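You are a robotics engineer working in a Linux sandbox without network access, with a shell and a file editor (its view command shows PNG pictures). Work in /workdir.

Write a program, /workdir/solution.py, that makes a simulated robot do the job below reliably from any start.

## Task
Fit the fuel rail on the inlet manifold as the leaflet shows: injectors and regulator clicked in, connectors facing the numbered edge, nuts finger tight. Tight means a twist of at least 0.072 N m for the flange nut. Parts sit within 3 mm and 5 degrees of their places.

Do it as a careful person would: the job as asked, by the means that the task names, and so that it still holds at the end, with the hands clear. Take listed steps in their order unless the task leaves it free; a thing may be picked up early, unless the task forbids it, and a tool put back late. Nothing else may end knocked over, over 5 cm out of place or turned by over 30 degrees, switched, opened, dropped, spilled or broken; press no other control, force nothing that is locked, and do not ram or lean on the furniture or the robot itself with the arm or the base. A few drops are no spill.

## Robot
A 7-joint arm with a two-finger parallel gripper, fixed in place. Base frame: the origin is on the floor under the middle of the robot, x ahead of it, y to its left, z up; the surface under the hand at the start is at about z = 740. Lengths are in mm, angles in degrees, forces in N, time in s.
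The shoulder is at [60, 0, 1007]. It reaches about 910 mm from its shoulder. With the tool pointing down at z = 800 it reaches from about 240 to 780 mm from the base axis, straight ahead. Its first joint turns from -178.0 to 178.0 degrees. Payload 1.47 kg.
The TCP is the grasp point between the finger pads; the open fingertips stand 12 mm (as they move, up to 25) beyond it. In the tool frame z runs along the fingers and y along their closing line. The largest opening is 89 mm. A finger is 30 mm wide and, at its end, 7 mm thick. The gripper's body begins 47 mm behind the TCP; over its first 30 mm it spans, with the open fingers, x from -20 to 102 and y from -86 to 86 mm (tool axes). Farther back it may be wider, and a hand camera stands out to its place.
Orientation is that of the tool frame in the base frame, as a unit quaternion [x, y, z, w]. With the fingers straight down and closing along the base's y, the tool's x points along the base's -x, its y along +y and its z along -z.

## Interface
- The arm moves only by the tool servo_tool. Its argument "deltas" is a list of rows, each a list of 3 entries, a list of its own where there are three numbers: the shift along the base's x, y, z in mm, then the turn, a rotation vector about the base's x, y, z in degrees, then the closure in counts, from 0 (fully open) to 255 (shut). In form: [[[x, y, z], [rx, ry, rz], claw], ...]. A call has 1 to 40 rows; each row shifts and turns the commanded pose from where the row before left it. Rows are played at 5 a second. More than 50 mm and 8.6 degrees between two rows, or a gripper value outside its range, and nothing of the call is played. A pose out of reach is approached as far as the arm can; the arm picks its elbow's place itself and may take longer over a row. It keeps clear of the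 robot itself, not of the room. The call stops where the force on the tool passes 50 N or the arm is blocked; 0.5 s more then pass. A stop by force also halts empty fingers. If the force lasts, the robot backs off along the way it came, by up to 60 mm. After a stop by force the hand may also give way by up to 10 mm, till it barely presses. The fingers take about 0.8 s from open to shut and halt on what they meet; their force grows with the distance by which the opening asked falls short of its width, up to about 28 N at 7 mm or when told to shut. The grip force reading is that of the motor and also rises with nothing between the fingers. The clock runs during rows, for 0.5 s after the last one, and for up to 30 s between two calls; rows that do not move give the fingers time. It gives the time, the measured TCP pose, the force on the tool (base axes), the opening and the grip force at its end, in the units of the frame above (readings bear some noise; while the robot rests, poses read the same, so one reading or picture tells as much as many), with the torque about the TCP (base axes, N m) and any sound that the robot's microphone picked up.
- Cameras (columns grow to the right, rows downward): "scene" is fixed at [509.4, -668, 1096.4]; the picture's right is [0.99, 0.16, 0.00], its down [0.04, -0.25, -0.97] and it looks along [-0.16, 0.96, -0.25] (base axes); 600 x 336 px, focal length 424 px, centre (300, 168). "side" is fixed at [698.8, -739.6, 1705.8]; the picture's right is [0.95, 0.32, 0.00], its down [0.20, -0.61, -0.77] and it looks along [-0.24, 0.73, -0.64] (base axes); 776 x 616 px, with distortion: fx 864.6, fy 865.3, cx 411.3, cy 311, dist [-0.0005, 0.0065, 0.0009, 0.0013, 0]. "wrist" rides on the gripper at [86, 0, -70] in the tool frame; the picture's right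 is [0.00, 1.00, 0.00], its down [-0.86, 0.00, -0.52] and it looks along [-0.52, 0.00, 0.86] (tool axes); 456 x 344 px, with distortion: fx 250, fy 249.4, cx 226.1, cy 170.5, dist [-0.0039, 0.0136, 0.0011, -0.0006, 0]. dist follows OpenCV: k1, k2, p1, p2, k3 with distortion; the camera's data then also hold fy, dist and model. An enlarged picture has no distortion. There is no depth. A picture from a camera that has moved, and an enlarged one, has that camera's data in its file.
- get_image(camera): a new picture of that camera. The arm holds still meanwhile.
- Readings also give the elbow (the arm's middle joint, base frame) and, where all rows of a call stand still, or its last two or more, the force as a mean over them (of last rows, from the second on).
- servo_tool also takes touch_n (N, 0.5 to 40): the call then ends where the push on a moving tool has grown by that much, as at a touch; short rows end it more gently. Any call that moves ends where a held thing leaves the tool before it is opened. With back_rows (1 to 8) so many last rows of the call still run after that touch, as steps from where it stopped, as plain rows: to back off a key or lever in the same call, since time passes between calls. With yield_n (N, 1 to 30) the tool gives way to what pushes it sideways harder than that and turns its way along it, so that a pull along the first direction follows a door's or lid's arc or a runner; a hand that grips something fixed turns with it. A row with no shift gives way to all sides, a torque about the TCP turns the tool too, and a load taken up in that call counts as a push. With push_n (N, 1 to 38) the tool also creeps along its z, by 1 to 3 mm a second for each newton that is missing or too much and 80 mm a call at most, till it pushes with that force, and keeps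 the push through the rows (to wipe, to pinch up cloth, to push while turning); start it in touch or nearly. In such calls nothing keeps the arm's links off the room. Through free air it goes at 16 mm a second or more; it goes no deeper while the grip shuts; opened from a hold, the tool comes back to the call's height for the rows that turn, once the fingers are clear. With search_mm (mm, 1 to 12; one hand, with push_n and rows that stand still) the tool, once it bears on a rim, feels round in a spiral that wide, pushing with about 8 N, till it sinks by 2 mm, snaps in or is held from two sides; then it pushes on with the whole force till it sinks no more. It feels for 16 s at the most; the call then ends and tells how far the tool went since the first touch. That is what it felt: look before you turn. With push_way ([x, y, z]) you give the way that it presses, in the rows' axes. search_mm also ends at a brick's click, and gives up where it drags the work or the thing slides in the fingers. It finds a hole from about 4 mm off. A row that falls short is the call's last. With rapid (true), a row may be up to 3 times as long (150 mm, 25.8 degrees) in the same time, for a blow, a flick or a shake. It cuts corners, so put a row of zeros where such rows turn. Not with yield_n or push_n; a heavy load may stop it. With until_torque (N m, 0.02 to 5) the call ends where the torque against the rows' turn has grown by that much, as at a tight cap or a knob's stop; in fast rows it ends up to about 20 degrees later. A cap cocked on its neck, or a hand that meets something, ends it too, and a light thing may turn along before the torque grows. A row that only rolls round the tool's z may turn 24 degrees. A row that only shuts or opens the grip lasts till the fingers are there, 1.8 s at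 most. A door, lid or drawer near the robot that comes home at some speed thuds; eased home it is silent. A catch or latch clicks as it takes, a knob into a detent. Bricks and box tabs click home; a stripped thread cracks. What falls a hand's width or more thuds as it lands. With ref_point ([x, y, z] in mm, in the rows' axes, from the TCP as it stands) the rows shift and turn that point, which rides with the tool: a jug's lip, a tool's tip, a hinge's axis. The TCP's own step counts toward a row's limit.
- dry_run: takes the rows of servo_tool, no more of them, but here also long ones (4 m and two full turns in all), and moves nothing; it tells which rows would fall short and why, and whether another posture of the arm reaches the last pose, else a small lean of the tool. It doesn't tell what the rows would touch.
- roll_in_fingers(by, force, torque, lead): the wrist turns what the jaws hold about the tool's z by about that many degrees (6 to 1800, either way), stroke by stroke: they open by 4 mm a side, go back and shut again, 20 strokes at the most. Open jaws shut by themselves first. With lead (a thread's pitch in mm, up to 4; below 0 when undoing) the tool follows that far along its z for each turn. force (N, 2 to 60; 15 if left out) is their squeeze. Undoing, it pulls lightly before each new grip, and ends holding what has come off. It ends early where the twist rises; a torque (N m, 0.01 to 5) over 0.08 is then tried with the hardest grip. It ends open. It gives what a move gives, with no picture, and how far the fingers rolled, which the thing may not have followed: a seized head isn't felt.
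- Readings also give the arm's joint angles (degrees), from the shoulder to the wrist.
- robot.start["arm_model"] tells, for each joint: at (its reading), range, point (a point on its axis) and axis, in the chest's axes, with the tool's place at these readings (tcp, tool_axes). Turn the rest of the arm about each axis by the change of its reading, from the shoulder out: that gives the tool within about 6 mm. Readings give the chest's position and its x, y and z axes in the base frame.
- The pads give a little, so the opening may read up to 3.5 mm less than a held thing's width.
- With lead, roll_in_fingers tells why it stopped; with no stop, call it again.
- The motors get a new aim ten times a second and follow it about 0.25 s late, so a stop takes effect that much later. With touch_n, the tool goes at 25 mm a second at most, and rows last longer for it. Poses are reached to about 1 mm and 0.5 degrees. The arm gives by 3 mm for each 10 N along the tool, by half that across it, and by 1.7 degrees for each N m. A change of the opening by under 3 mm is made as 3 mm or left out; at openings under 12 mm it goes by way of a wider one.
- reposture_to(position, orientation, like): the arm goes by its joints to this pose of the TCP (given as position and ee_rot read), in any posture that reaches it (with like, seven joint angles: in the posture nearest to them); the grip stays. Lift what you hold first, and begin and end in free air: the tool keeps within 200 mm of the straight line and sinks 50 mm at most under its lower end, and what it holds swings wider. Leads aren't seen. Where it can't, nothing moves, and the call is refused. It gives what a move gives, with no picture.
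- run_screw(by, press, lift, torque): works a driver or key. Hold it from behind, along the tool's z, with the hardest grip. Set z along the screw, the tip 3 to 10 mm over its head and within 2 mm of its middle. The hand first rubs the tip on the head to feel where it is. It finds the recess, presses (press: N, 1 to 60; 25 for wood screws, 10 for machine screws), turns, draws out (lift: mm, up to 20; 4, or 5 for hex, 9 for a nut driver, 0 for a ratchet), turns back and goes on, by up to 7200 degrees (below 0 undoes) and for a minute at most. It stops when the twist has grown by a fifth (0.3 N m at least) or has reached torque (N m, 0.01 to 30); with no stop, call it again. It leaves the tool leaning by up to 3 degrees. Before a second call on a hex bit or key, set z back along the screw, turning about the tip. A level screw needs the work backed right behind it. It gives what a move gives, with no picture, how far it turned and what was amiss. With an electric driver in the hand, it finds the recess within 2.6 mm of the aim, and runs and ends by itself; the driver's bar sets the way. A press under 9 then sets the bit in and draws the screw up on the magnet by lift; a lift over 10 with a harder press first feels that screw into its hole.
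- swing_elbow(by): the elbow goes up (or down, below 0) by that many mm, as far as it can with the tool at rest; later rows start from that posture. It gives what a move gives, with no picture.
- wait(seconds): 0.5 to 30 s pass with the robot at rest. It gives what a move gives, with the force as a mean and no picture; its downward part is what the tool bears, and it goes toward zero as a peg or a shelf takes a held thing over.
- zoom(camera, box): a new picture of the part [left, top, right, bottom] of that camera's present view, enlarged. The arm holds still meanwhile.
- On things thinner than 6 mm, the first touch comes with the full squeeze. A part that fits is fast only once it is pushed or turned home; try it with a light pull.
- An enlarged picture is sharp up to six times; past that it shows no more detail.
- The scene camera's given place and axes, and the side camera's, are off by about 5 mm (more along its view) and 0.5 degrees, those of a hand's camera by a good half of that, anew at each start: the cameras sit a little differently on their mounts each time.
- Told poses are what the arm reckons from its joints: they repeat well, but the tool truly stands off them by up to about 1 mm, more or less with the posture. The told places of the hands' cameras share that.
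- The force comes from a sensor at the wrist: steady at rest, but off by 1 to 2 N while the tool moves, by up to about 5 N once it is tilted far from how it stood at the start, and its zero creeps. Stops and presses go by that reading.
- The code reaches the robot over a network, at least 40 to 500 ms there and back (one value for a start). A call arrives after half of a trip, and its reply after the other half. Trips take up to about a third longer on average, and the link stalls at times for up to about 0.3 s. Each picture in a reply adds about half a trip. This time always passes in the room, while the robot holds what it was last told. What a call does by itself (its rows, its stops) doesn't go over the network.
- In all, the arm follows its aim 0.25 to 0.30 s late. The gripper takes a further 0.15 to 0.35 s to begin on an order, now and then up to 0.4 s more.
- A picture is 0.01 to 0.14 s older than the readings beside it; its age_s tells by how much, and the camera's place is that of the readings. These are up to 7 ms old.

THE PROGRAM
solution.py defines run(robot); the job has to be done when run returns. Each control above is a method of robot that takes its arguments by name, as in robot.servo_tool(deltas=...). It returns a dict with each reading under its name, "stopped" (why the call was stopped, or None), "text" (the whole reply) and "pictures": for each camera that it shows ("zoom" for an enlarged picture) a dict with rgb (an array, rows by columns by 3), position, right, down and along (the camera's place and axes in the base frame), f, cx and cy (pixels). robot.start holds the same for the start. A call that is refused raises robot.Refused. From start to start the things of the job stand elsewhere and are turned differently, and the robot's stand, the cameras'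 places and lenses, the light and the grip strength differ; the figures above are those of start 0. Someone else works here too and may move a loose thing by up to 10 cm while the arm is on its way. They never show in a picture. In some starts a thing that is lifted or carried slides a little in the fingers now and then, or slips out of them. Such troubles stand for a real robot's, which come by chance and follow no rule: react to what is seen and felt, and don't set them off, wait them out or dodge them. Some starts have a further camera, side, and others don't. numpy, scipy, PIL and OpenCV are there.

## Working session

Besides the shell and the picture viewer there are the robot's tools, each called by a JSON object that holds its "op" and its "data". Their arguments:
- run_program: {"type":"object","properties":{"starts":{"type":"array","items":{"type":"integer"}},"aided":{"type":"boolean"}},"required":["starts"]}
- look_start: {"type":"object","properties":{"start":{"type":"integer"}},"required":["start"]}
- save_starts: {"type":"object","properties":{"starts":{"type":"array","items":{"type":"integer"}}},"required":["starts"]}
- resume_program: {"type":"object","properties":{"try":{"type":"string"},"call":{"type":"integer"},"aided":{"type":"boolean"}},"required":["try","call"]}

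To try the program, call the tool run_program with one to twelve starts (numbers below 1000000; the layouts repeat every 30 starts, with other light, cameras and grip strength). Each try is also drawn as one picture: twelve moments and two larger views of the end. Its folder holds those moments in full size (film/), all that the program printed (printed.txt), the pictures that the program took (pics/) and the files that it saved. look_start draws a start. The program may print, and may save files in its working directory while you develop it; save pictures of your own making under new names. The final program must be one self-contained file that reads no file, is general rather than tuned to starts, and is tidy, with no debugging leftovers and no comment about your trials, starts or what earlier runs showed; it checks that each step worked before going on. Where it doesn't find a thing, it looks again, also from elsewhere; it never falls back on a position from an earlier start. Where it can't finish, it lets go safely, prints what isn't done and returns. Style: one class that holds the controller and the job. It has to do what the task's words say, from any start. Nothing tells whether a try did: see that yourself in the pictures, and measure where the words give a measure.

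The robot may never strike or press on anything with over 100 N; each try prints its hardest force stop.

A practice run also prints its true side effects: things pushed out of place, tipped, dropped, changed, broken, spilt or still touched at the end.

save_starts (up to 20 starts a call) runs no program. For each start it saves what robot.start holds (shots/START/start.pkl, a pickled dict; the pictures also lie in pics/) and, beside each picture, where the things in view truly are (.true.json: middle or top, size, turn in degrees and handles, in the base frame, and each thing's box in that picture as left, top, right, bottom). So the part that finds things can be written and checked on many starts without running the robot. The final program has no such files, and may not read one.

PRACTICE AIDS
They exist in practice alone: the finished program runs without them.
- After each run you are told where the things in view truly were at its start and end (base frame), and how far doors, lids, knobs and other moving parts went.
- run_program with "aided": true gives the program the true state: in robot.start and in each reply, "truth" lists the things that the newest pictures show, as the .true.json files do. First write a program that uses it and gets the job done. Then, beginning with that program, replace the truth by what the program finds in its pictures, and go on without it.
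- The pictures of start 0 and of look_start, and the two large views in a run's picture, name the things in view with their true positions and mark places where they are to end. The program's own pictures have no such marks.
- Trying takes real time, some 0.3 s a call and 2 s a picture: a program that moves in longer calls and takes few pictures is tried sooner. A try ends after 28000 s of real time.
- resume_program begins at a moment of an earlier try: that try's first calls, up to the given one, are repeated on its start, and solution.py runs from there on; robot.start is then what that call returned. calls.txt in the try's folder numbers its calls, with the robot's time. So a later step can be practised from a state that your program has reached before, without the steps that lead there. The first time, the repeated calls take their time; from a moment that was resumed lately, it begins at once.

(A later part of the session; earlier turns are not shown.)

```bash
cd /workdir; sed -n 1,420p job.py
```

```text
"""Fits the fuel rail on the inlet manifold: injectors, spacers, rail, nuts, regulator.

Lengths are in mm and angles in degrees. A pose is a 4 x 4 matrix in the base frame.
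Everything is found and measured with the wrist camera.
"""
import re
from itertools import product
from types import SimpleNamespace as Record

import cv2
import numpy as np
from numpy.linalg import inv, norm
from scipy.optimize import least_squares
from scipy.sparse.csgraph import dijkstra
from scipy.spatial.transform import Rotation


# ---------------------------------------------------------------- geometry

def shift(x=0.0, y=0.0, z=0.0):
    x, y, z = np.broadcast_arrays(x, y, z)
    pose = np.tile(np.eye(4), x.shape + (1, 1))
    pose[..., :3, 3] = np.stack([x, y, z], -1)
    return pose


def turn(x=0.0, y=0.0, z=0.0):
    """The rotation with this rotation vector."""
    vector = np.stack(np.broadcast_arrays(x, y, z), -1)
    pose = np.tile(np.eye(4), vector.shape[:-1] + (1, 1))
    matrices = Rotation.from_rotvec(vector.reshape(-1, 3), degrees=True).as_matrix()
    pose[..., :3, :3] = matrices.reshape(vector.shape + (3,))
    return pose


def frame(x, y, z, origin=(0, 0, 0)):
    pose = np.eye(4)
    pose[:3] = np.column_stack([x, y, z, origin])
    return pose


def apply(pose, points):
    points = np.asarray(points, float)
    if points.ndim == 1:
        return pose[..., :3, :3] @ points + pose[..., :3, 3]
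    return points @ np.swapaxes(pose[..., :3, :3], -1, -2) + pose[..., None, :3, 3]


def spin(start, goal):
    """The rotation vector that leads from one pose's orientation to another's."""
    relative = goal[..., :3, :3] @ np.swapaxes(start[..., :3, :3], -1, -2)
    return Rotation.from_matrix(relative).as_rotvec(degrees=True)


def unit(vector):
    return vector / (norm(vector, axis=-1, keepdims=True) + 1e-12)


def heading(vector):
    return np.degrees(np.arctan2(vector[..., 1], vector[..., 0]))


def wrap(angle):
    return (angle + 180) % 360 - 180


def ramp(value, low, high):
    return np.clip((value - low) / (high - low), 0, 1)


def downward(yaw, lean=0.0):
    """The tool pointing down with its camera toward yaw, its tip leaning the same way."""
    return turn(z=yaw) @ turn(y=-np.asarray(lean, float)) @ turn(x=180)


# ---------------------------------------------------------------- shapes

def box(colour, x, y, z, pose=np.eye(4)):
    limits = np.array([x, y, z], float)
    return Record(colour=colour, round=False, half=np.ptp(limits, axis=1) / 2,
                  pose=pose @ shift(*limits.mean(1)), corners=apply(pose, list(product(x, y, z))))


def rod(colour, z, radius, pose=np.eye(4), top=None, sides=32):
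    """A cylinder along z, or a cone if its top has another radius."""
    radii = (radius, radius if top is None else top)
    angles = np.linspace(0, 2 * np.pi, sides, endpoint=False)
    corners = [(r * np.cos(a), r * np.sin(a), h) for r, h in zip(radii, z) for a in angles]
    return Record(colour=colour, round=True, half=np.array([max(radii), (z[1] - z[0]) / 2]),
                  pose=pose @ shift(z=np.mean(z)), corners=apply(pose, corners))


def distance(solid, pose, points):
    """How far the points lie outside a solid of a thing that has this pose."""
    local = apply(inv(pose @ solid.pose), points)
    if solid.round:
        local = np.stack([np.hypot(local[:, 0], local[:, 1]), local[:, 2]], -1)
    excess = abs(local) - solid.half
    return norm(np.maximum(excess, 0), axis=1) + np.minimum(excess.max(1), 0)


TABLE = 740.0
UP = np.array([0.0, 0.0, 1.0])

# The manifold's frame lies on the table under the middle of the row of bosses: x runs from
# boss 1 to boss 4 and -y points at the numbered edge. A fitted part has the same axes.
BOSSES = [np.array([x, 0, 45]) for x in (-144.75, -48.25, 48.25, 144.75)]
STUDS = [np.array([x, 32.2, 133.5]) for x in (-96.5, 96.5)]
POST_TOP, SPACER_TOP, TAB_TOP = 94.0, 114.0, 119.0
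PILOT, PITCH = 7.2, 1.25  # how far a nut slides on before its thread takes, and the thread's pitch
TWIST = 0.12  # N m: finger tight, with a margin
TABS = [np.array([x, 32.2, 32]) for x in (-96.5, 96.5)]
SOCKET = np.array([169.3, 0, 44])

SHAPES = {
    'injector': [
        rod('grey', (0, 3), 4.9, top=6.25), rod('grey', (3, 12.6), 6.25), rod('grey', (12.6, 27.3), 10.5),
        rod('green', (27.3, 44.4), 10.5), rod('green', (44.4, 50.1), 10.5, top=5.8),
        rod('green', (50.1, 61.4), 5.8), rod('black', (61.4, 63.5), 7), rod('green', (63.5, 67), 5.7),
        box('green', (-7.45, 7.45), (-5.75, 5.75), (8, 26.1), shift(z=32.1) @ turn(x=62.4))],
    'regulator': [
        rod('gold', (0, 11), 6.1), rod('gold', (11, 16), 6.5, top=18.8), rod('gold', (16, 26), 18.8),
        rod('gold', (26, 30.5), 21), rod('gold', (30.5, 43), 18.7), rod('gold', (43, 45), 18.7, top=16),
        rod('gold', (45, 48.5), 16, top=3), rod('gold', (48.5, 61.5), 2.5)],
    'spacer': [rod('grey', (0, 20), 9.5)],
    'nut': [rod('grey', (0, 2), 8.2), rod('grey', (2, 10), 6.9)],
    'rail': [
        box('red', (-189, 185), (-11, 11), (12, 32)),
        rod('red', (32, 44), 11, shift(SOCKET[0])),
        rod('inlet', (189, 216), 5, shift(z=22) @ turn(y=-90)),
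        *[rod('red', (0, 12), 10.5, shift(x)) for x, _, _ in BOSSES],
        *[box('red', (x - 11, x + 11), (11, y), (26, 32)) for x, y, _ in TABS],
        *[rod('red', (26, 32), 11, shift(x, y)) for x, y, _ in TABS]],
    'injector block': [box('wood', (-62, 62), (-58, 58), (0, 22))],
    'regulator block': [box('wood', (-40, 40), (-40, 40), (0, 22))],
    'leaflet': [
        box('paper', (-210, 210), (0, 3), (0, 306), turn(x=-30)),
        box('foot', (-210, 210), (3, 193), (0, 2))],
    'manifold': [
        box('blue', (-222, 222), (-33, 101), (0, 8)), box('cast', (-193, 193), (-19, 72), (8, 20)),
        box('cast', (-183, 183), (118, 127), (30, 101)),
        *[rod('cast', (8, 12), 5, shift(x, y)) for x in (-213, 213) for y in (-23, 91)],
        *[rod('cast', (20, z), 13.3, shift(x)) for x, _, z in BOSSES],
        *[rod('cast', (20, 72), 19, shift(x, 40)) for x, _, _ in BOSSES],
        *[rod('cast', (32, 118), 20, shift(x, 0, 65) @ turn(x=-90)) for x, _, _ in BOSSES],
        *[rod('cast', (20, POST_TOP), 8, shift(x, y)) for x, y, _ in STUDS],
        *[rod('cast', (POST_TOP, z), 4, shift(x, y)) for x, y, z in STUDS]]}
CORNERS = {kind: np.vstack([s.corners for s in solids]) for kind, solids in SHAPES.items()}
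MIDDLE = {kind: (points.min(0) + points.max(0)) / 2 for kind, points in CORNERS.items()}
MIDDLE['injector'][1] = MIDDLE['rail'][1] = 0
RADIUS = {kind: norm(points - MIDDLE[kind], axis=1).max() for kind, points in CORNERS.items()}

# How each kind is searched for: how many there are, its colours, the height at which these
# lie, the turns to try and the ways in which it can rest.
UPRIGHT = [np.eye(4)]
LOOKS = {
    'manifold': Record(count=1, tries=3, colours=['blue'], height=8, yaws=range(0, 360, 3), rests=UPRIGHT),
    'injector block': Record(count=1, tries=4, colours=['wood'], height=22, yaws=range(0, 180, 6), rests=UPRIGHT),
    'regulator block': Record(count=1, tries=4, colours=['wood'], height=22, yaws=range(0, 90, 6), rests=UPRIGHT),
    'rail': Record(count=1, tries=3, colours=['red'], height=28, yaws=range(0, 360, 3),
                   rests=[turn(x=tilt) for tilt in (0, 90)]),
    'regulator': Record(count=1, tries=3, colours=['gold'], height=21, yaws=range(0, 360, 12),
                        rests=[turn(y=tilt) for tilt in (90, 51, 133, 0, 180)]),
    'injector': Record(count=4, tries=8, colours=['green', 'grey'], height=11, yaws=range(0, 360, 10),
                       rests=[turn(y=90) @ turn(z=-roll) for roll in (0, 55, 90, 125, 180)] + [turn(x=62)])}

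# On an end, nuts and spacers are told apart by the height and the radius of their bore's mouth.
TINY = {'spacer': (20, 5.5), 'nut': (10, 4.4)}

# On their side, they are known by their edges: the height of the axis, the score that counts as
# a find, and prisms (from, to, radius, facets that face up, weight).
ON_SIDE = {'spacer': (9.5, 0.5, [(0, 20, 9.5, 12, 1)]),
           'nut': (6.6, 0.4, [(0, 1.3, 8.2, 12, 0.25), (1.3, 10, 7.6, 3, 1)])}

# Where the fingers can pinch each kind: a point and the closing directions in its own frame,
# its width there, and what it costs to choose that pinch.
AROUND = turn(z=np.arange(0, 360, 15))[:, :3, 0]
NEAR_X, NEAR_Y = (turn(z=np.add.outer((0, 180), (0, -5, 5, -10, 10)).ravel())[:, :3, axis] for axis in (0, 1))
Y, Z = np.eye(3)[1:]
ANY_YAW = turn(z=np.arange(0, 360, 30))
PINCHES = {
    'injector': [((0, -8.2, 39), NEAR_Y, 37.4, 0), ((0, 0, 31), NEAR_X, 21, 0),
                 ((0, 0, 20), AROUND, 21, 6), ((0, 0, 33.5), [Z, -Z], 67, 8), ((0, 0, 56), AROUND, 12, 14)],
    'regulator': [((0, 0, 28.3), AROUND, 42, 0), ((0, 0, 30.75), [Z, -Z], 61.5, 14)],
    'spacer': [((0, 0, 13), AROUND, 19, 0)],
    'nut': [((0, 0, 7), AROUND, 13.8, 0), ((0, 0, 1), AROUND, 16.4, 10)],
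    'rail': [((x, 0, 22), [way, -way], width, abs(x) / 6) for way, width, x in
             [(Y, 22, x) for x in (0, -20, 20, -45, 45)] + [(Z, 20, x) for x in (0, -15, 15)]]}

# The holes of the injector block, and the radius of every hole that a part plugs into.
HOLES = [(4 + x, y, 22) for x in (-30, 30) for y in (-29, 29)]
BORE = 7.5

# The parts that plug in, and how deep they go.
DEPTHS = {'injector': 12.6, 'regulator': 10.5}


def thing(kind, pose, fixed=False):
    return Record(kind=kind, pose=pose, fixed=fixed, score=1.0, doubt=0.0, moves=0)


def middle(item):
    return apply(item.pose, MIDDLE[item.kind])


def resting(kind, attitude):
    """The pose of a thing that rests on z = 0 in this attitude, its middle over the origin."""
    pose = attitude @ shift(*-MIDDLE[kind])
    return shift(z=-apply(pose, CORNERS[kind])[:, 2].min()) @ pose


# ---------------------------------------------------------------- the hand

FULL_GAP = 88.8
SWIVEL = 99  # the first joint's limit, which keeps the arm off the pole on its stand
STEEPEST = 75  # the tool's greatest lean near the table
STILL = [(np.zeros(3), np.zeros(3))]
CAMERA = frame([0, 1, 0], [-0.8562, 0, -0.5166], [-0.5166, 0, 0.8562], [86, 0, -70])


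def jiggle():
    """Rows that circle and twist a little, and end where they began."""
    steps = np.arange(37)
    size = ramp(np.minimum(steps, steps[::-1]), 0, 6)
    shifts = 1.3 * size[:, None] * turn(z=40 * steps)[:, :3, 0]
    twists = 0.6 * np.outer(size * np.sin(steps * np.pi / 6), UP)
    return list(zip(np.diff(shifts, axis=0), np.diff(twists, axis=0)))


def fingertip(gap):
    """How far the fingertips stand beyond the TCP."""
    return np.sqrt(55 ** 2 - (gap / 2 - 8.9) ** 2) - 30.04


def hand_balls(gap):
    """Balls (x, y, z, radius) in the tool's frame that cover the hand."""
    tip, inner = fingertip(gap), gap / 2
    finger = [(x, inner + 3.5, tip - 3.5 - back, 4) for x in np.linspace(-11.5, 11.5, 5)
              for back in np.linspace(0, 33, 7)]
    finger += [(x, inner + 9, tip - 12.5 - back, 5) for x in (-3.5, 3.5) for back in range(0, 29, 7)]
    finger += [(x, inner + 11.5, tip - 46, 8) for x in (-8, 0, 8)]
    knuckle = (inner + 20, tip - 58)
    elbow = (np.interp(gap, (19, 47, 89), (52, 64, 78)), -np.interp(gap, (19, 47, 89), (50, 58, 74)))
    finger += [(0, y, z, 12) for y, z in np.linspace(knuckle, elbow, 4)]
    finger += [(0, y, z, 15) for y, z in np.linspace(elbow, (45, -100), 4)[1:]]
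    body = [(x, y, -59, 14) for x in (-12, 12) for y in np.linspace(-38, 38, 5)]
    body += [(0, y, -92, 33) for y in (-22, 22)] + [(0, y, -135, 46) for y in (-10, 10)]
    body += [(0, 0, -180, 50), (0, 0, -225, 52)] + [(-45, y, z, 15) for y in (-7, 7) for z in (-91, -103, -116)]
    body += [(91, 0, -83, 24), (70, 0, -95, 15), (50, 0, -106, 15)]
    return np.vstack([finger, np.array(finger) * [1, -1, 1, 1], body])


def headroom(tool, gap):
    """How far the hand stays above the table."""
    balls = hand_balls(gap)
    return (apply(tool, balls[:, :3])[:, 2] - balls[:, 3]).min() - TABLE


def part_balls(kind):
    """Balls (x, y, z, radius) in a part's frame that cover it."""
    balls = []
    for solid in SHAPES[kind]:
        half = solid.half[[0, 0, 1]] if solid.round else solid.half
        longest = half.argmax()
        radius = np.sort(half)[1]
        for along in np.linspace(-1, 1, int(half[longest] / radius) * 2 - 1) * (half[longest] - radius):
            balls.append([*apply(solid.pose, np.eye(3)[longest] * along), radius + 2])
    return np.array(balls)


# ---------------------------------------------------------------- pictures

def project(view, points):
    local = (np.asarray(points, float) - view.pose[:3, 3]) @ view.pose[:3, :3]
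    return local[..., :2] / np.maximum(local[..., 2:], 5) * view.f + view.centre


def sample(image, view, points):
    """The image's values where a list or a grid of points appears in the view."""
    pixels = project(view, points).astype(np.float32)
    values = cv2.remap(image, np.atleast_2d(pixels[..., 0]), np.atleast_2d(pixels[..., 1]), cv2.INTER_LINEAR)
    return values.reshape(pixels.shape[:-1])


def paint(image, pixels, value):
    hull = cv2.convexHull(np.round(np.clip(pixels, -3e4, 3e4) * 8).astype(np.int32))
    cv2.fillConvexPoly(image, hull, value, shift=3)


def table_colour(pictures):
    pixels = np.vstack([cv2.blur(rgb.astype(np.float32), (5, 5)).reshape(-1, 3) for rgb in pictures])
    red, green, blue = pixels.T
    dull_green = (green > 1.1 * red) & (green < 1.5 * red) & (green > 1.1 * blue) & (green > 35)
    return np.median(pixels[dull_green], axis=0) if dull_green.any() else np.median(pixels, axis=0)


def classify(rgb, table):
    """For each colour, a map from 0 to 1. The table's colour sets the white balance."""
    balanced = cv2.GaussianBlur(rgb.astype(np.float32), (0, 0), 0.7) * np.float32([64, 80, 70] / table)
    logs = np.log(balanced + 3)
    a, b = logs[..., 0] - logs[..., 1], logs[..., 2] - logs[..., 1]
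    grey = ramp(np.hypot(a, b), 0.19, 0.09)
    return {'green': np.maximum(ramp(a, -0.35, -0.65), ramp(a, -0.25, -0.35) * ramp(balanced[..., 1] - balanced[..., 0], 28, 44)),
            'red': ramp(a, 0.3, 0.55),
            'gold': ramp(b, -0.4, -0.62) * ramp(a, -0.2, -0.05),
            'wood': ramp(a - b, 0.1, 0.26) * ramp(a, -0.02, 0.08) * ramp(a, 0.45, 0.35) * ramp(b, -0.5, -0.4),
            'blue': ramp(b - a, 0.08, 0.24) * ramp(b, 0, 0.06),
            'table': ramp(np.hypot(a + 0.2, b + 0.12), 0.16, 0.1) * ramp(balanced[..., 1], 25, 35),
            'grey': grey, 'paper': ramp(a, -0.14, -0.06) * ramp(balanced.mean(2), 62, 82),
            'light': balanced.mean(2),
            'green tint': -a, 'grey tint': a, 'red tint': a, 'gold tint': a - 2 * b}


def mosaic(views, masks, colours, grid):
    """Colour maps over a level grid of points, from the views that look down most steeply."""
    total = np.full(grid.shape[:2], 1e-9, np.float32)
    maps = {colour: np.zeros_like(total) for colour in colours}
    for view, mask in zip(views, masks):
        weight = sample(mask, view, grid) * unit(view.pose[:3, 3] - grid)[..., 2].astype(np.float32) ** 20
        total += weight
        for colour in colours:
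            maps[colour] += weight * sample(view.maps[colour], view, grid)
    return {colour: maps[colour] / total for colour in colours}


def level_grid(centre, half, step):
    offsets = np.arange(-round(half / step), round(half / step) + 1) * step
    x, y = np.meshgrid(offsets, offsets)
    return centre + np.stack([x, y, 0 * x], -1)


def stencil(kind, pose, step):
    """For each colour of a thing seen from above: weights, positive on it and negative around it."""
    rim = max(2, round(np.clip(RADIUS[kind] / 8, 4, 12) / step))
    half = int(RADIUS[kind] / step) + rim
    labels = np.zeros((2 * half + 1,) * 2, np.uint8)
    colours = LOOKS[kind].colours
    for solid in sorted(SHAPES[kind], key=lambda s: (pose @ s.pose)[2, 3]):
        label = colours.index(solid.colour) + 1 if solid.colour in colours else 0
        paint(labels, apply(pose, solid.corners)[:, :2] / step + half, label)
    weights = {}
    for label, colour in enumerate(colours, 1):
        inside = np.float32(labels == label)
        around = cv2.dilate(inside, cv2.getStructuringElement(cv2.MORPH_ELLIPSE, (2 * rim + 1,) * 2)) - inside
        weights[colour] = (inside / inside.sum() - around / around.sum()) / (1 if label == 1 else 4)
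    return weights


def outline(view, item, colours):
    """Points on the visible outline of a thing's colours, with their outward normals."""
    eye = view.pose[:3, 3]
    labels = np.zeros_like(view.seen)
    edges = {colour: [] for colour in colours}
    for solid in sorted(SHAPES[item.kind], key=lambda s: -norm((item.pose @ s.pose)[:3, 3] - eye)):
        corners = apply(item.pose, solid.corners)
        pixels = project(view, corners)
        paint(labels, pixels, colours.index(solid.colour) + 1 if solid.colour in colours else 0)
        if solid.colour in colours:
            starts = corners[cv2.convexHull(np.float32(pixels), returnPoints=False)[:, 0]]
            sides = np.roll(starts, -1, 0) - starts
            normals = unit(np.cross(sides, starts - eye))
            normals *= np.sign(((starts - corners.mean(0)) * normals).sum(1))[:, None]
            marks = np.concatenate([[0], np.cumsum(norm(sides, axis=1))])
            along = np.arange(0, marks[-1], np.clip(RADIUS[item.kind] / 40, 0.7, 3))
            index = np.searchsorted(marks, along, 'right') - 1
            points = starts[index] + unit(sides[index]) * (along - marks[index])[:, None]
            edges[solid.colour].append(np.hstack([points, normals[index]]))
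    for label, colour in enumerate(colours, 1):
        points, normals = np.hsplit(np.vstack(edges[colour]), 2)
        margin = normals * max(0.8, 1.5 * norm(middle(item) - eye) / view.f)
        own = np.float32(labels == label)
        keep = (sample(own, view, points - margin) > 0.5) & (sample(own, view, points + margin) < 0.5)
        keep &= np.minimum(sample(view.open, view, points + margin), sample(view.open, view, points - margin)) > 0.9
        if keep.any():
            yield colour, points[keep], normals[keep]


def colour_edges(profiles):
    """Where along each profile a colour map ends, and how clearly."""
    sums = np.cumsum(profiles - 0.5, axis=1) - 0.002 * abs(np.arange(41) - 20)
    peak = sums.max(1)
    return sums.argmax(1) + 0.5, ramp(peak, 0, 4) * ramp(peak - sums[:, -1], 0, 4)


def tint_edges(profiles):
    """Where along each profile a tint falls most steeply, and how clearly."""
    fall = -np.gradient(cv2.GaussianBlur(profiles, (9, 3), 1.5), axis=1) * np.hanning(61)[10:-10]
    crest = np.maximum(fall - 0.6 * fall.max(1, keepdims=True), 0) + 1e-9
    return crest @ np.arange(41) / crest.sum(1), ramp(fall.max(1), 0.004, 0.02)


def fit(item, views, slack, reach=6.0, axes=np.eye(4), colours=None, sharp=False):
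    """Moves a thing's pose until its outline lies on the colour edges, and scores the result.

    slack: how far it may be off along and about the three axes. sharp: for close views.
    """
    colours = colours or LOOKS[item.kind].colours
    basis = np.kron(np.eye(2), axes[:3, :3])
    stiffness = np.diag(1 / np.square(slack))
    moved = np.zeros(6)
    item.score = 0.0
    for span in np.geomspace(reach, max(1.5, reach / 5), 9):
        centre = middle(item)
        rows, errors, weights, scores = [], [], [], []
        for view in views:
            pixel = norm(centre - view.pose[:3, 3]) / view.f
            steps = np.linspace(-1, 1, 41) * max(span, 2.5 * pixel)
            for colour, points, normals in outline(view, item, colours):
                profiles = sample(view.maps[colour + ' tint' * sharp], view, points[:, None] + normals[:, None] * steps[:, None])
                edges, quality = tint_edges(profiles) if sharp else colour_edges(profiles)
                share = 1.0 if colour == colours[0] else 0.3
                rows.append(np.hstack([normals, np.radians(np.cross(points - centre, normals))]) @ basis)
                errors.append(np.interp(edges, np.arange(41), steps))
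                inliers = quality / (1 + (errors[-1] / (0.4 * steps[-1])) ** 2)
                weights.append(share * inliers / (0.5 + pixel) ** 2)
                if share == 1:
                    scores.append(inliers if sharp else profiles[:, :18].mean(1) - profiles[:, 23:].mean(1))
        if not scores:
            break
        rows, errors, weights = np.vstack(rows), np.concatenate(errors), np.concatenate(weights)
```

```bash
cd /workdir; sed -n 420,760p job.py
```

```text
        rows, errors, weights = np.vstack(rows), np.concatenate(errors), np.concatenate(weights)
        step = np.linalg.solve(rows.T * weights @ rows + stiffness, rows.T @ (weights * errors) - stiffness @ moved)
        moved += step
        step = basis @ step
        item.pose = shift(*(centre + step[:3])) @ turn(*step[3:]) @ shift(*-centre) @ item.pose
        item.score = float(np.concatenate(scores).mean())
    return item


def settle(item, views):
    """Fits a lying part closely, and lets it rest on the table where it nearly does."""
    fit(item, views, (5, 5, 3, 10, 10, 20), 2.5, sharp=True)
    axis, centre = item.pose[:3, 2], middle(item)
    if abs(axis[2]) < 0.08:
        level = turn(*np.degrees(axis[2]) * np.cross(UP, axis))
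        item.pose = shift(*centre) @ level @ shift(*-centre) @ item.pose
        fit(item, views, (5, 5, 3, 10, 0.01, 20), 2.0, turn(z=heading(axis)), sharp=True)
    hover = apply(item.pose, CORNERS[item.kind])[:, 2].min() - TABLE
    if abs(hover) < 4:
        item.pose = shift(z=-hover) @ item.pose


def evidence(item, views):
    """How many more pixels of a thing's main colour than of others lie where its pose puts that colour."""
    total = 0.0
    colour = LOOKS[item.kind].colours[0]
    for view in views:
        mask = np.zeros_like(view.open)
        for solid in sorted(SHAPES[item.kind], key=lambda s: -norm((item.pose @ s.pose - view.pose)[:3, 3])):
            paint(mask, project(view, apply(item.pose, solid.corners)), float(solid.colour == colour))
        total += (mask * view.open * (view.maps[colour] - 0.35)).sum()
    return total


def spots(maps, step):
    """Maps of how much each point looks like a nut or a spacer on the table, and how bright it is."""
    def around(image, radius):
        offsets = np.int32(np.round(radius / step * turn(z=np.arange(16) * 22.5)[:, :2, 0]))
        return np.array([np.roll(image, offset, (0, 1)) for offset in offsets])

    light, tint = (cv2.GaussianBlur(image, (0, 0), 1 / step) for image in (np.log(maps['light'] + 5), maps['grey tint']))
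    scores = []
    for radius in (3, 6):
        brighter = around(light, radius) - around(light, 14)
        contrast = np.minimum(abs(brighter), 0.4) + 3 * np.clip(around(tint, radius) - around(tint, 14), 0, 0.25)
        scores.append(np.sort(contrast, axis=0)[4] * ramp(around(maps['grey'], radius).mean(0), 0.2, 0.7))
    bare = around(maps['table'] + maps['wood'] + maps['blue'] + 0.3 * maps['grey'], 15).mean(0)
    return np.mean(scores, axis=0) * ramp(bare, 0.15, 0.55), brighter.mean(0)


def ring(view, centre, radius, reach, sign=1):
    """The centre of a level circle near a point, or None. sign: 1 if it is darker inside, else -1."""
    step = 0.15
    grid = level_grid(centre, radius + reach + 1.5, step)
    light = view.maps['light']
    image = cv2.GaussianBlur(np.log(sample(light, view, grid) + 10), (0, 0), 1.2)
    slopes = np.gradient(image)[::-1]
    strength = np.hypot(*slopes)
    offsets = level_grid(np.zeros(3), radius + 1, step)
    band = np.exp(-0.5 * ((norm(offsets, axis=2) - radius) / 0.3) ** 2)
    kernels = np.float32(unit(offsets) * band[..., None] / band.sum())
    votes = sign * sum(cv2.matchTemplate(np.float32(slopes[i] / (strength + np.percentile(strength, 90) + 1e-6)),
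                                         kernels[..., i].copy(), cv2.TM_CCORR) for i in (0, 1))
    row, column = np.array(np.unravel_index(votes.argmax(), votes.shape)) + len(offsets) // 2
    centre = grid[row, column]
    spokes = turn(z=np.arange(0, 360, 4))[:, :3, 0]
    design = np.column_stack([spokes[:, :2], np.ones(len(spokes))])
    steps = np.linspace(-0.9, 0.9, 45)
    for _ in range(2):
        profile = sample(light, view, centre + spokes[:, None] * (radius + steps)[:, None])
        rise = np.maximum(sign * np.gradient(profile, axis=1), 0)
        rise = np.maximum(rise - rise.max(1, keepdims=True) / 2, 0) + 1e-9
        edges = rise @ steps / rise.sum(1)
        weights = np.ones(len(edges))
        for _ in range(8):
            answer = np.linalg.lstsq(design * weights[:, None], edges * weights, rcond=None)[0]
            errors = edges - design @ answer
            weights = 1 / np.sqrt(1 + (errors / 0.08) ** 2)
        centre, radius = centre + [answer[0], answer[1], 0], radius + answer[2]
    whole = sample(view.seen, view, centre + spokes * radius).mean() > 0.7
    return centre if whole and votes.max() > 0.2 and np.median(abs(errors)) < 0.15 else None


def on_side(kind, views, point, floor):
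    """The nut or spacer on its side that best explains the edges near a point. From a score of 1 it is a find."""
    height, enough, prisms = ON_SIDE[kind]
    marks, weights = [], []
    for start, end, radius, facets, weight in prisms:
        first, last = (apply(turn(z=np.linspace(90, 270, facets + 1)), (radius, 0, z)) for z in (start, end))
        lengthwise = list(zip(first, last))[::1 if facets == 3 else facets]
        for a, b in [*zip(first, first[1:]), *zip(last, last[1:]), *lengthwise]:
            marks += [(mark, mark + (b - a) / 99) for mark in np.linspace(a, b, round(2 * norm(b - a)), endpoint=False)]
            weights += [weight] * (len(marks) - len(weights))
    marks, weights = np.array(marks), np.array(weights)[:, None] / sum(weights)
    step, size = 0.4, 40
    centre = np.array([point[0], point[1], floor + height])
    grid = level_grid(centre, 36, step)
    poses = shift(*centre) @ turn(z=np.arange(0, 360, 6)) @ turn(y=90) @ shift(*-MIDDLE[kind])
    scores = np.zeros((len(poses), *np.subtract(grid.shape[:2], 2 * size)))
    for view in views:
        down, right = np.gradient(cv2.GaussianBlur(np.log(sample(view.maps['light'], view, grid) + 10), (0, 0), 0.8), step)
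        slopes = (right + 1j * down) ** 2 / (right ** 2 + down ** 2 + 0.08 ** 2)
        slopes = cv2.GaussianBlur(np.float32(np.dstack([slopes.real, slopes.imag])), (0, 0), 0.8)
        eye = view.pose[:3, 3]
        for pose, score in zip(poses, scores):
            rays = apply(pose, marks) - eye
            points, ahead = np.swapaxes(eye - centre + rays * (centre[2] - eye[2]) / rays[..., 2:], 0, 1)
            columns, rows = np.clip(np.int32(np.round(points[:, :2].T / step)) + size, 0, 2 * size)
            template = np.zeros((2 * size + 1, 2 * size + 1, 2), np.float32)
            np.add.at(template, (rows, columns), -weights * turn(z=2 * heading(ahead - points))[:, :2, 0])
            score += cv2.matchTemplate(slopes, template, cv2.TM_CCORR) / len(views)
    best, row, column = np.unravel_index(scores.argmax(), scores.shape)
    item = thing(kind, shift(*grid[row + size, column + size] - centre) @ poses[best])
    item.score = scores.max() / enough
    return item


class FuelRailJob:
    """The controller and the job. A step that goes wrong raises RuntimeError and is tried again."""

    def __init__(self, robot):
        self.robot = robot
        self.arm = {key: np.array(value, float) for key, value in robot.start['arm_model'].items()}
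        self.chest = np.array(robot.start['chest position'])
        self.shoulder = self.chest + self.arm['point'][0]
        self.lens = robot.start['pictures']['wrist']
        self.mount = np.eye(4)
        self.table = self.bench = self.manifold = self.held = self.slipped_at = None
        self.things, self.mirages, self.misses = [], [], []
        self.claw = self.tries = 0
        self.clicked = False
        self.note(robot.start)

    # ------------------------------------------------------------ the arm and its room

    def note(self, reply):
        self.reply = reply
        self.tool = shift(*reply['position'])
        self.tool[:3, :3] = Rotation.from_quat(reply['ee_rot']).as_matrix()
        self.gap = reply['finger_gap']
        for sound in re.findall('snap|click|pop', str(reply.get('heard'))):
            self.clicked = sound != 'pop'
        if self.held and self.held.firm and (abs(self.gap - self.held.width) > 2.5 or 'left the tool' in str(reply['stopped'])):
            self.held.firm, self.slipped_at = False, self.tool[:3, 3]
            raise RuntimeError(f'the {self.held.kind} slipped')
        return reply['stopped']

    def bearing(self, point):
        return heading(point - self.shoulder)

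    def polar(self, bearing, radius, height):
        """The shift to a point given around the arm's first joint."""
        angle = np.radians(bearing)
        return shift(self.shoulder[0] + radius * np.cos(angle), self.shoulder[1] + radius * np.sin(angle), height)

    def forward(self, joints):
        """Tool poses, joint points and joint axes for rows of joint angles."""
        link = np.tile(shift(*self.chest), (len(joints), 1, 1))
        points, axes = [], []
        for angles, point, axis in zip((joints - self.arm['at']).T, self.arm['point'], unit(self.arm['axis'])):
            points.append(apply(link, point))
            axes.append(link[:, :3, :3] @ axis)
            link = link @ shift(*point) @ turn(*np.outer(axis, angles)) @ shift(*-point)
        return link @ frame(*self.arm['tool_axes'], self.arm['tcp']), np.stack(points, 1), np.stack(axes, 1)

    def solve(self, poses):
        """Joint angles with the elbow up, and how strained they are (infinite out of reach)."""
        joints = np.tile([0.0, 20, 0, 105, 0, 60, 0], (len(poses), 1))
        joints[:, 0] = self.bearing(poses[:, :3, 3])
        yaws = heading(np.stack([poses[:, 0, 0] - poses[:, 1, 1], poses[:, 1, 0] + poses[:, 0, 1]], -1))
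        joints[:, 6] = wrap(joints[:, 0] - yaws)
        for step in range(24):
            tools, points, axes = self.forward(joints)
            error = np.hstack([(poses - tools)[:, :3, 3] / 300, np.radians(spin(tools, poses))])
            columns = np.concatenate([np.cross(axes, tools[:, None, :3, 3] - points) / 300, axes], 2)
            jacobian = np.swapaxes(columns, 1, 2)
            change = np.zeros_like(joints)
            change[:, 2] = -0.4 * np.radians(joints[:, 2]) * (step < 17)
            wanted = error[..., None] - jacobian @ change[..., None]
            change += (columns @ np.linalg.solve(jacobian @ columns + 1e-3 * np.eye(6), wanted))[..., 0]
            joints += np.degrees(change / np.maximum(1, abs(change).max(1, keepdims=True) / 0.35))
        joints[:, 6] = wrap(joints[:, 6])
        swivel, roll, twist = abs(joints[:, [0, 4, 6]].T)
        elbow, wrist = joints[:, 3], joints[:, 5]
        strain = 6 * (ramp(elbow, 135, 178) + ramp(elbow, 35, 15) + ramp(wrist, 45, 15) + ramp(roll, 60, 120))
        strain += 4 * ramp(twist, 130, 165) + 8 * ramp(twist, 160, 170) + twist / 90 + 6 * ramp(swivel, 85, SWIVEL)
        fine = (norm(error, axis=1) < 0.004) & (15 < elbow) & (elbow < 178) & (15 < wrist) & (wrist < 150)
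        return joints, np.where(fine & (swivel < SWIVEL) & (roll < 120) & (twist < 170), strain, np.inf)

    def room(self, points, radii, things):
        """How far each ball stays from the things, up to 30 mm."""
        flat, radii = points.reshape(-1, 3), np.broadcast_to(radii, points.shape[:-1]).ravel()
        room = np.full(len(flat), 30.0)
        for item in things:
            corners = apply(item.pose, CORNERS[item.kind])
            excess = np.maximum(corners.min(0) - flat, flat - corners.max(0)).max(1)
            near = np.flatnonzero(excess < radii + 30)
            for solid in SHAPES[item.kind] if len(near) else ():
                room[near] = np.minimum(room[near], distance(solid, item.pose, flat[near]) - radii[near])
        return room.reshape(points.shape[:-1])

    def others(self, item):
        return [other for other in self.things if other is not item]

    def clearance(self, poses, gap, things, laden=False):
        """The room left around the hand, and if laden around what it holds, at each pose."""
        balls = hand_balls(gap)
        if laden and self.held:
            load = part_balls(self.held.kind)
            balls = np.vstack([balls, np.column_stack([apply(self.held.grip, load[:, :3]), load[:, 3]])])
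        points = apply(poses, balls[:, :3])
        above = points[..., 2] - balls[:, 3] - TABLE + np.where(balls[:, 3] < 6, 8, 0)
        return np.minimum(self.room(points, balls[:, 3], things), above).min(1)

    def arm_clearance(self, joints):
        _, points, _ = self.forward(joints)
        centres = np.swapaxes(np.linspace(points[:, 3], points[:, 4], 6), 0, 1)
        return np.minimum(self.room(centres, 65, self.things), centres[..., 2] - 65 - TABLE).min(1)

    def way_out(self, tools, gap, things, aslant=False):
        """For each pose, the shift to where the hand stands free, and the least room on that way.

        The way leads straight up or, if aslant and there is more room so, back along the fingers.
        """
        shifts, rooms = np.zeros((len(tools), 3)), np.zeros(len(tools))
        for ways in (np.tile(UP, (len(tools), 1)), -tools[:, :3, 2])[:1 + aslant]:
            between_pads = abs((ways * tools[:, :3, 1]).sum(1)) < 0.2
            going = np.flatnonzero((rooms < 8) & (between_pads | (not aslant)))
            lengths, least = np.zeros((2, len(tools)))
            least[going] = 30
            for length in (8, 18, 30, 42, 60, 80, 105):
                room = self.clearance(shift(*length * ways[going].T) @ tools[going], gap, things)
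                lengths[going], least[going] = length, np.minimum(least[going], room)
                going = going[(room > rooms[going]) & ((length < 40) | (room < 14))]
                if not len(going):
                    break
            better = least > rooms
            shifts[better], rooms[better] = (ways * lengths[:, None])[better], least[better]
        return shifts, rooms

    def rate(self, poses, gap, things, costs=0.0, most=40, enter=None):
        """What each pose costs for tight room and strain. The cheapest are judged, the rest cost infinity.

        enter: the hand must also be free to come to it, 'straight' from above or 'aslant'.
        """
        costs, rated = costs + np.zeros(len(poses)), np.full(len(poses), np.inf)
        wanted = np.flatnonzero(np.isfinite(costs))
        room = self.clearance(poses[wanted], gap, things)
        costs[wanted] += np.where(room > 0.5, 12 * ramp(room, 6, 0.5) + 2 * ramp(room, 20, 6), np.inf)
        order = np.argsort(costs)[:np.isfinite(costs).sum()]
        for first in range(0, len(order), 100):
            batch = order[first:first + 100]
            joints, strain = self.solve(poses[batch])
            rated[batch] = np.where(self.arm_clearance(joints) > 10, costs[batch] + strain, np.inf)
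            batch = batch[np.isfinite(rated[batch])]
            if enter and len(batch):
                shifts, room = self.way_out(poses[batch], gap, things, enter == 'aslant')
                free = (room > 1) & np.isfinite(self.solve(shift(*shifts.T) @ poses[batch])[1])
                rated[batch] += np.where(free, 3 * ramp(room, 10, 5) + 12 * ramp(room, 5, 1), np.inf)
            if np.isfinite(rated).sum() >= most:
                break
        return rated

    # ------------------------------------------------------------ moving

    def play(self, rows, **options):
        """Plays rows of (shift, turn) and tells why they stopped, if they did."""
        for first in range(0, len(rows), 40):
            deltas = [[np.float64(move).tolist(), np.float64(twist).tolist(), self.claw]
                      for move, twist in rows[first:first + 40]]
            stopped = self.note(self.robot.servo_tool(deltas=deltas, **options))
            if stopped:
                return stopped
        return None

    def follow(self, path, step=40.0, **options):
        rows, here = [], self.tool
        for goal in path:
            move, twist = (goal - here)[:3, 3], spin(here, goal)
            count = int(max(norm(move) / step, norm(twist) / 8)) + 1
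            rows += [(move / count, twist / count)] * count
            here = goal
        return self.play(rows + STILL, **options)

    def set_gap(self, gap):
        self.claw = int(np.clip(round(255 * (1 - gap / FULL_GAP)), 0, 255))
        self.play(STILL)

    def spread(self, gap):
        """Sets the empty hand's opening, and first goes up if the fingers would meet something."""
        sweep = np.linspace(self.gap, gap, int(abs(gap - self.gap) / 12) + 2)[1:]
        if abs(gap - self.gap) > 2 and min(self.clearance(self.tool[None], g, self.things)[0] for g in sweep) < 5:
            self.travel(self.lookout(self.bearing(self.tool[:3, 3])))
        self.set_gap(gap)

    def lower(self, depth, force, step=1.0):
        """Goes down until a touch of this force, and tells whether there was one."""
        count = int(np.ceil(abs(depth) / step))
        return self.play([(-UP * depth / count, 0 * UP)] * count + STILL, touch_n=force) is not None

    def move_by(self, offset):
        goal = shift(*offset) @ self.tool
        stopped = self.follow([goal], step=15)
        if stopped and 'blocked' in stopped:
            self.reposture(goal)
        elif stopped:
            raise RuntimeError(f'stopped on the way out: {stopped}')

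    def rise(self, height):
        self.move_by(height * UP)

    def route(self, goal):
        """The shortest clear path to a pose, by way of raised and sidelong poses where they are needed."""
        stops = [self.tool, goal]
        for end in stops[:2]:
            bearing = self.bearing(end[:3, 3])
            yaw = bearing - np.clip(self.solve(end[None])[0][0, 6], -120, 120)
            stops += [shift(z=rise) @ end for rise in (25, 50, 90, 140, 200, 270)] + [end @ shift(z=-70)]
            stops += [shift(*side) @ end for side in apply(turn(z=bearing + np.arange(90, 271, 45)), (100, 0, 10))]
            stops += [self.polar(bearing, 420, z) @ downward(yaw) for z in (920, 1000, 1090)]
        stops = np.array(stops)
        joints, strain = self.solve(stops)
        strain[:2] = 0
        lengths = norm(stops[:, None, :3, 3] - stops[:, :3, 3], axis=2) + 20 + strain + strain[:, None]
        if self.held:
            loads = apply(inv(self.manifold.pose), apply(stops @ self.held.grip, MIDDLE[self.held.kind]))
            x, y, _ = np.linspace(loads[:, None], loads[None], 20).T
            lengths *= 1 + 3 * ((abs(x) < 235) & (-45 < y) & (y < 140)).mean(2)
        end_room = self.clearance(stops[:2], self.gap, self.things, True) - 2
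        legs = {}

        def leg(a, b):
            straight = norm(stops[a, :2, 3] - stops[b, :2, 3]) < 1 and norm(spin(stops[a], stops[b])) < 1
            count = int(max(abs(joints[a] - joints[b]).max() / 3, norm((stops[a] - stops[b])[:3, 3]) / 15)) + 2
            angles = np.linspace(joints[a], joints[b], count)
            path = self.forward(angles)[0]
            path[:, 2, 3] = np.linspace(stops[a, 2, 3], stops[b, 2, 3], count)
            path[-1] = stops[b]
            needed = np.full(count, 22.0)
            for end, room in zip(stops, end_room):
                away = norm((path - end)[:, :2, 3], axis=1) + abs(spin(path, end)).max(1)
```

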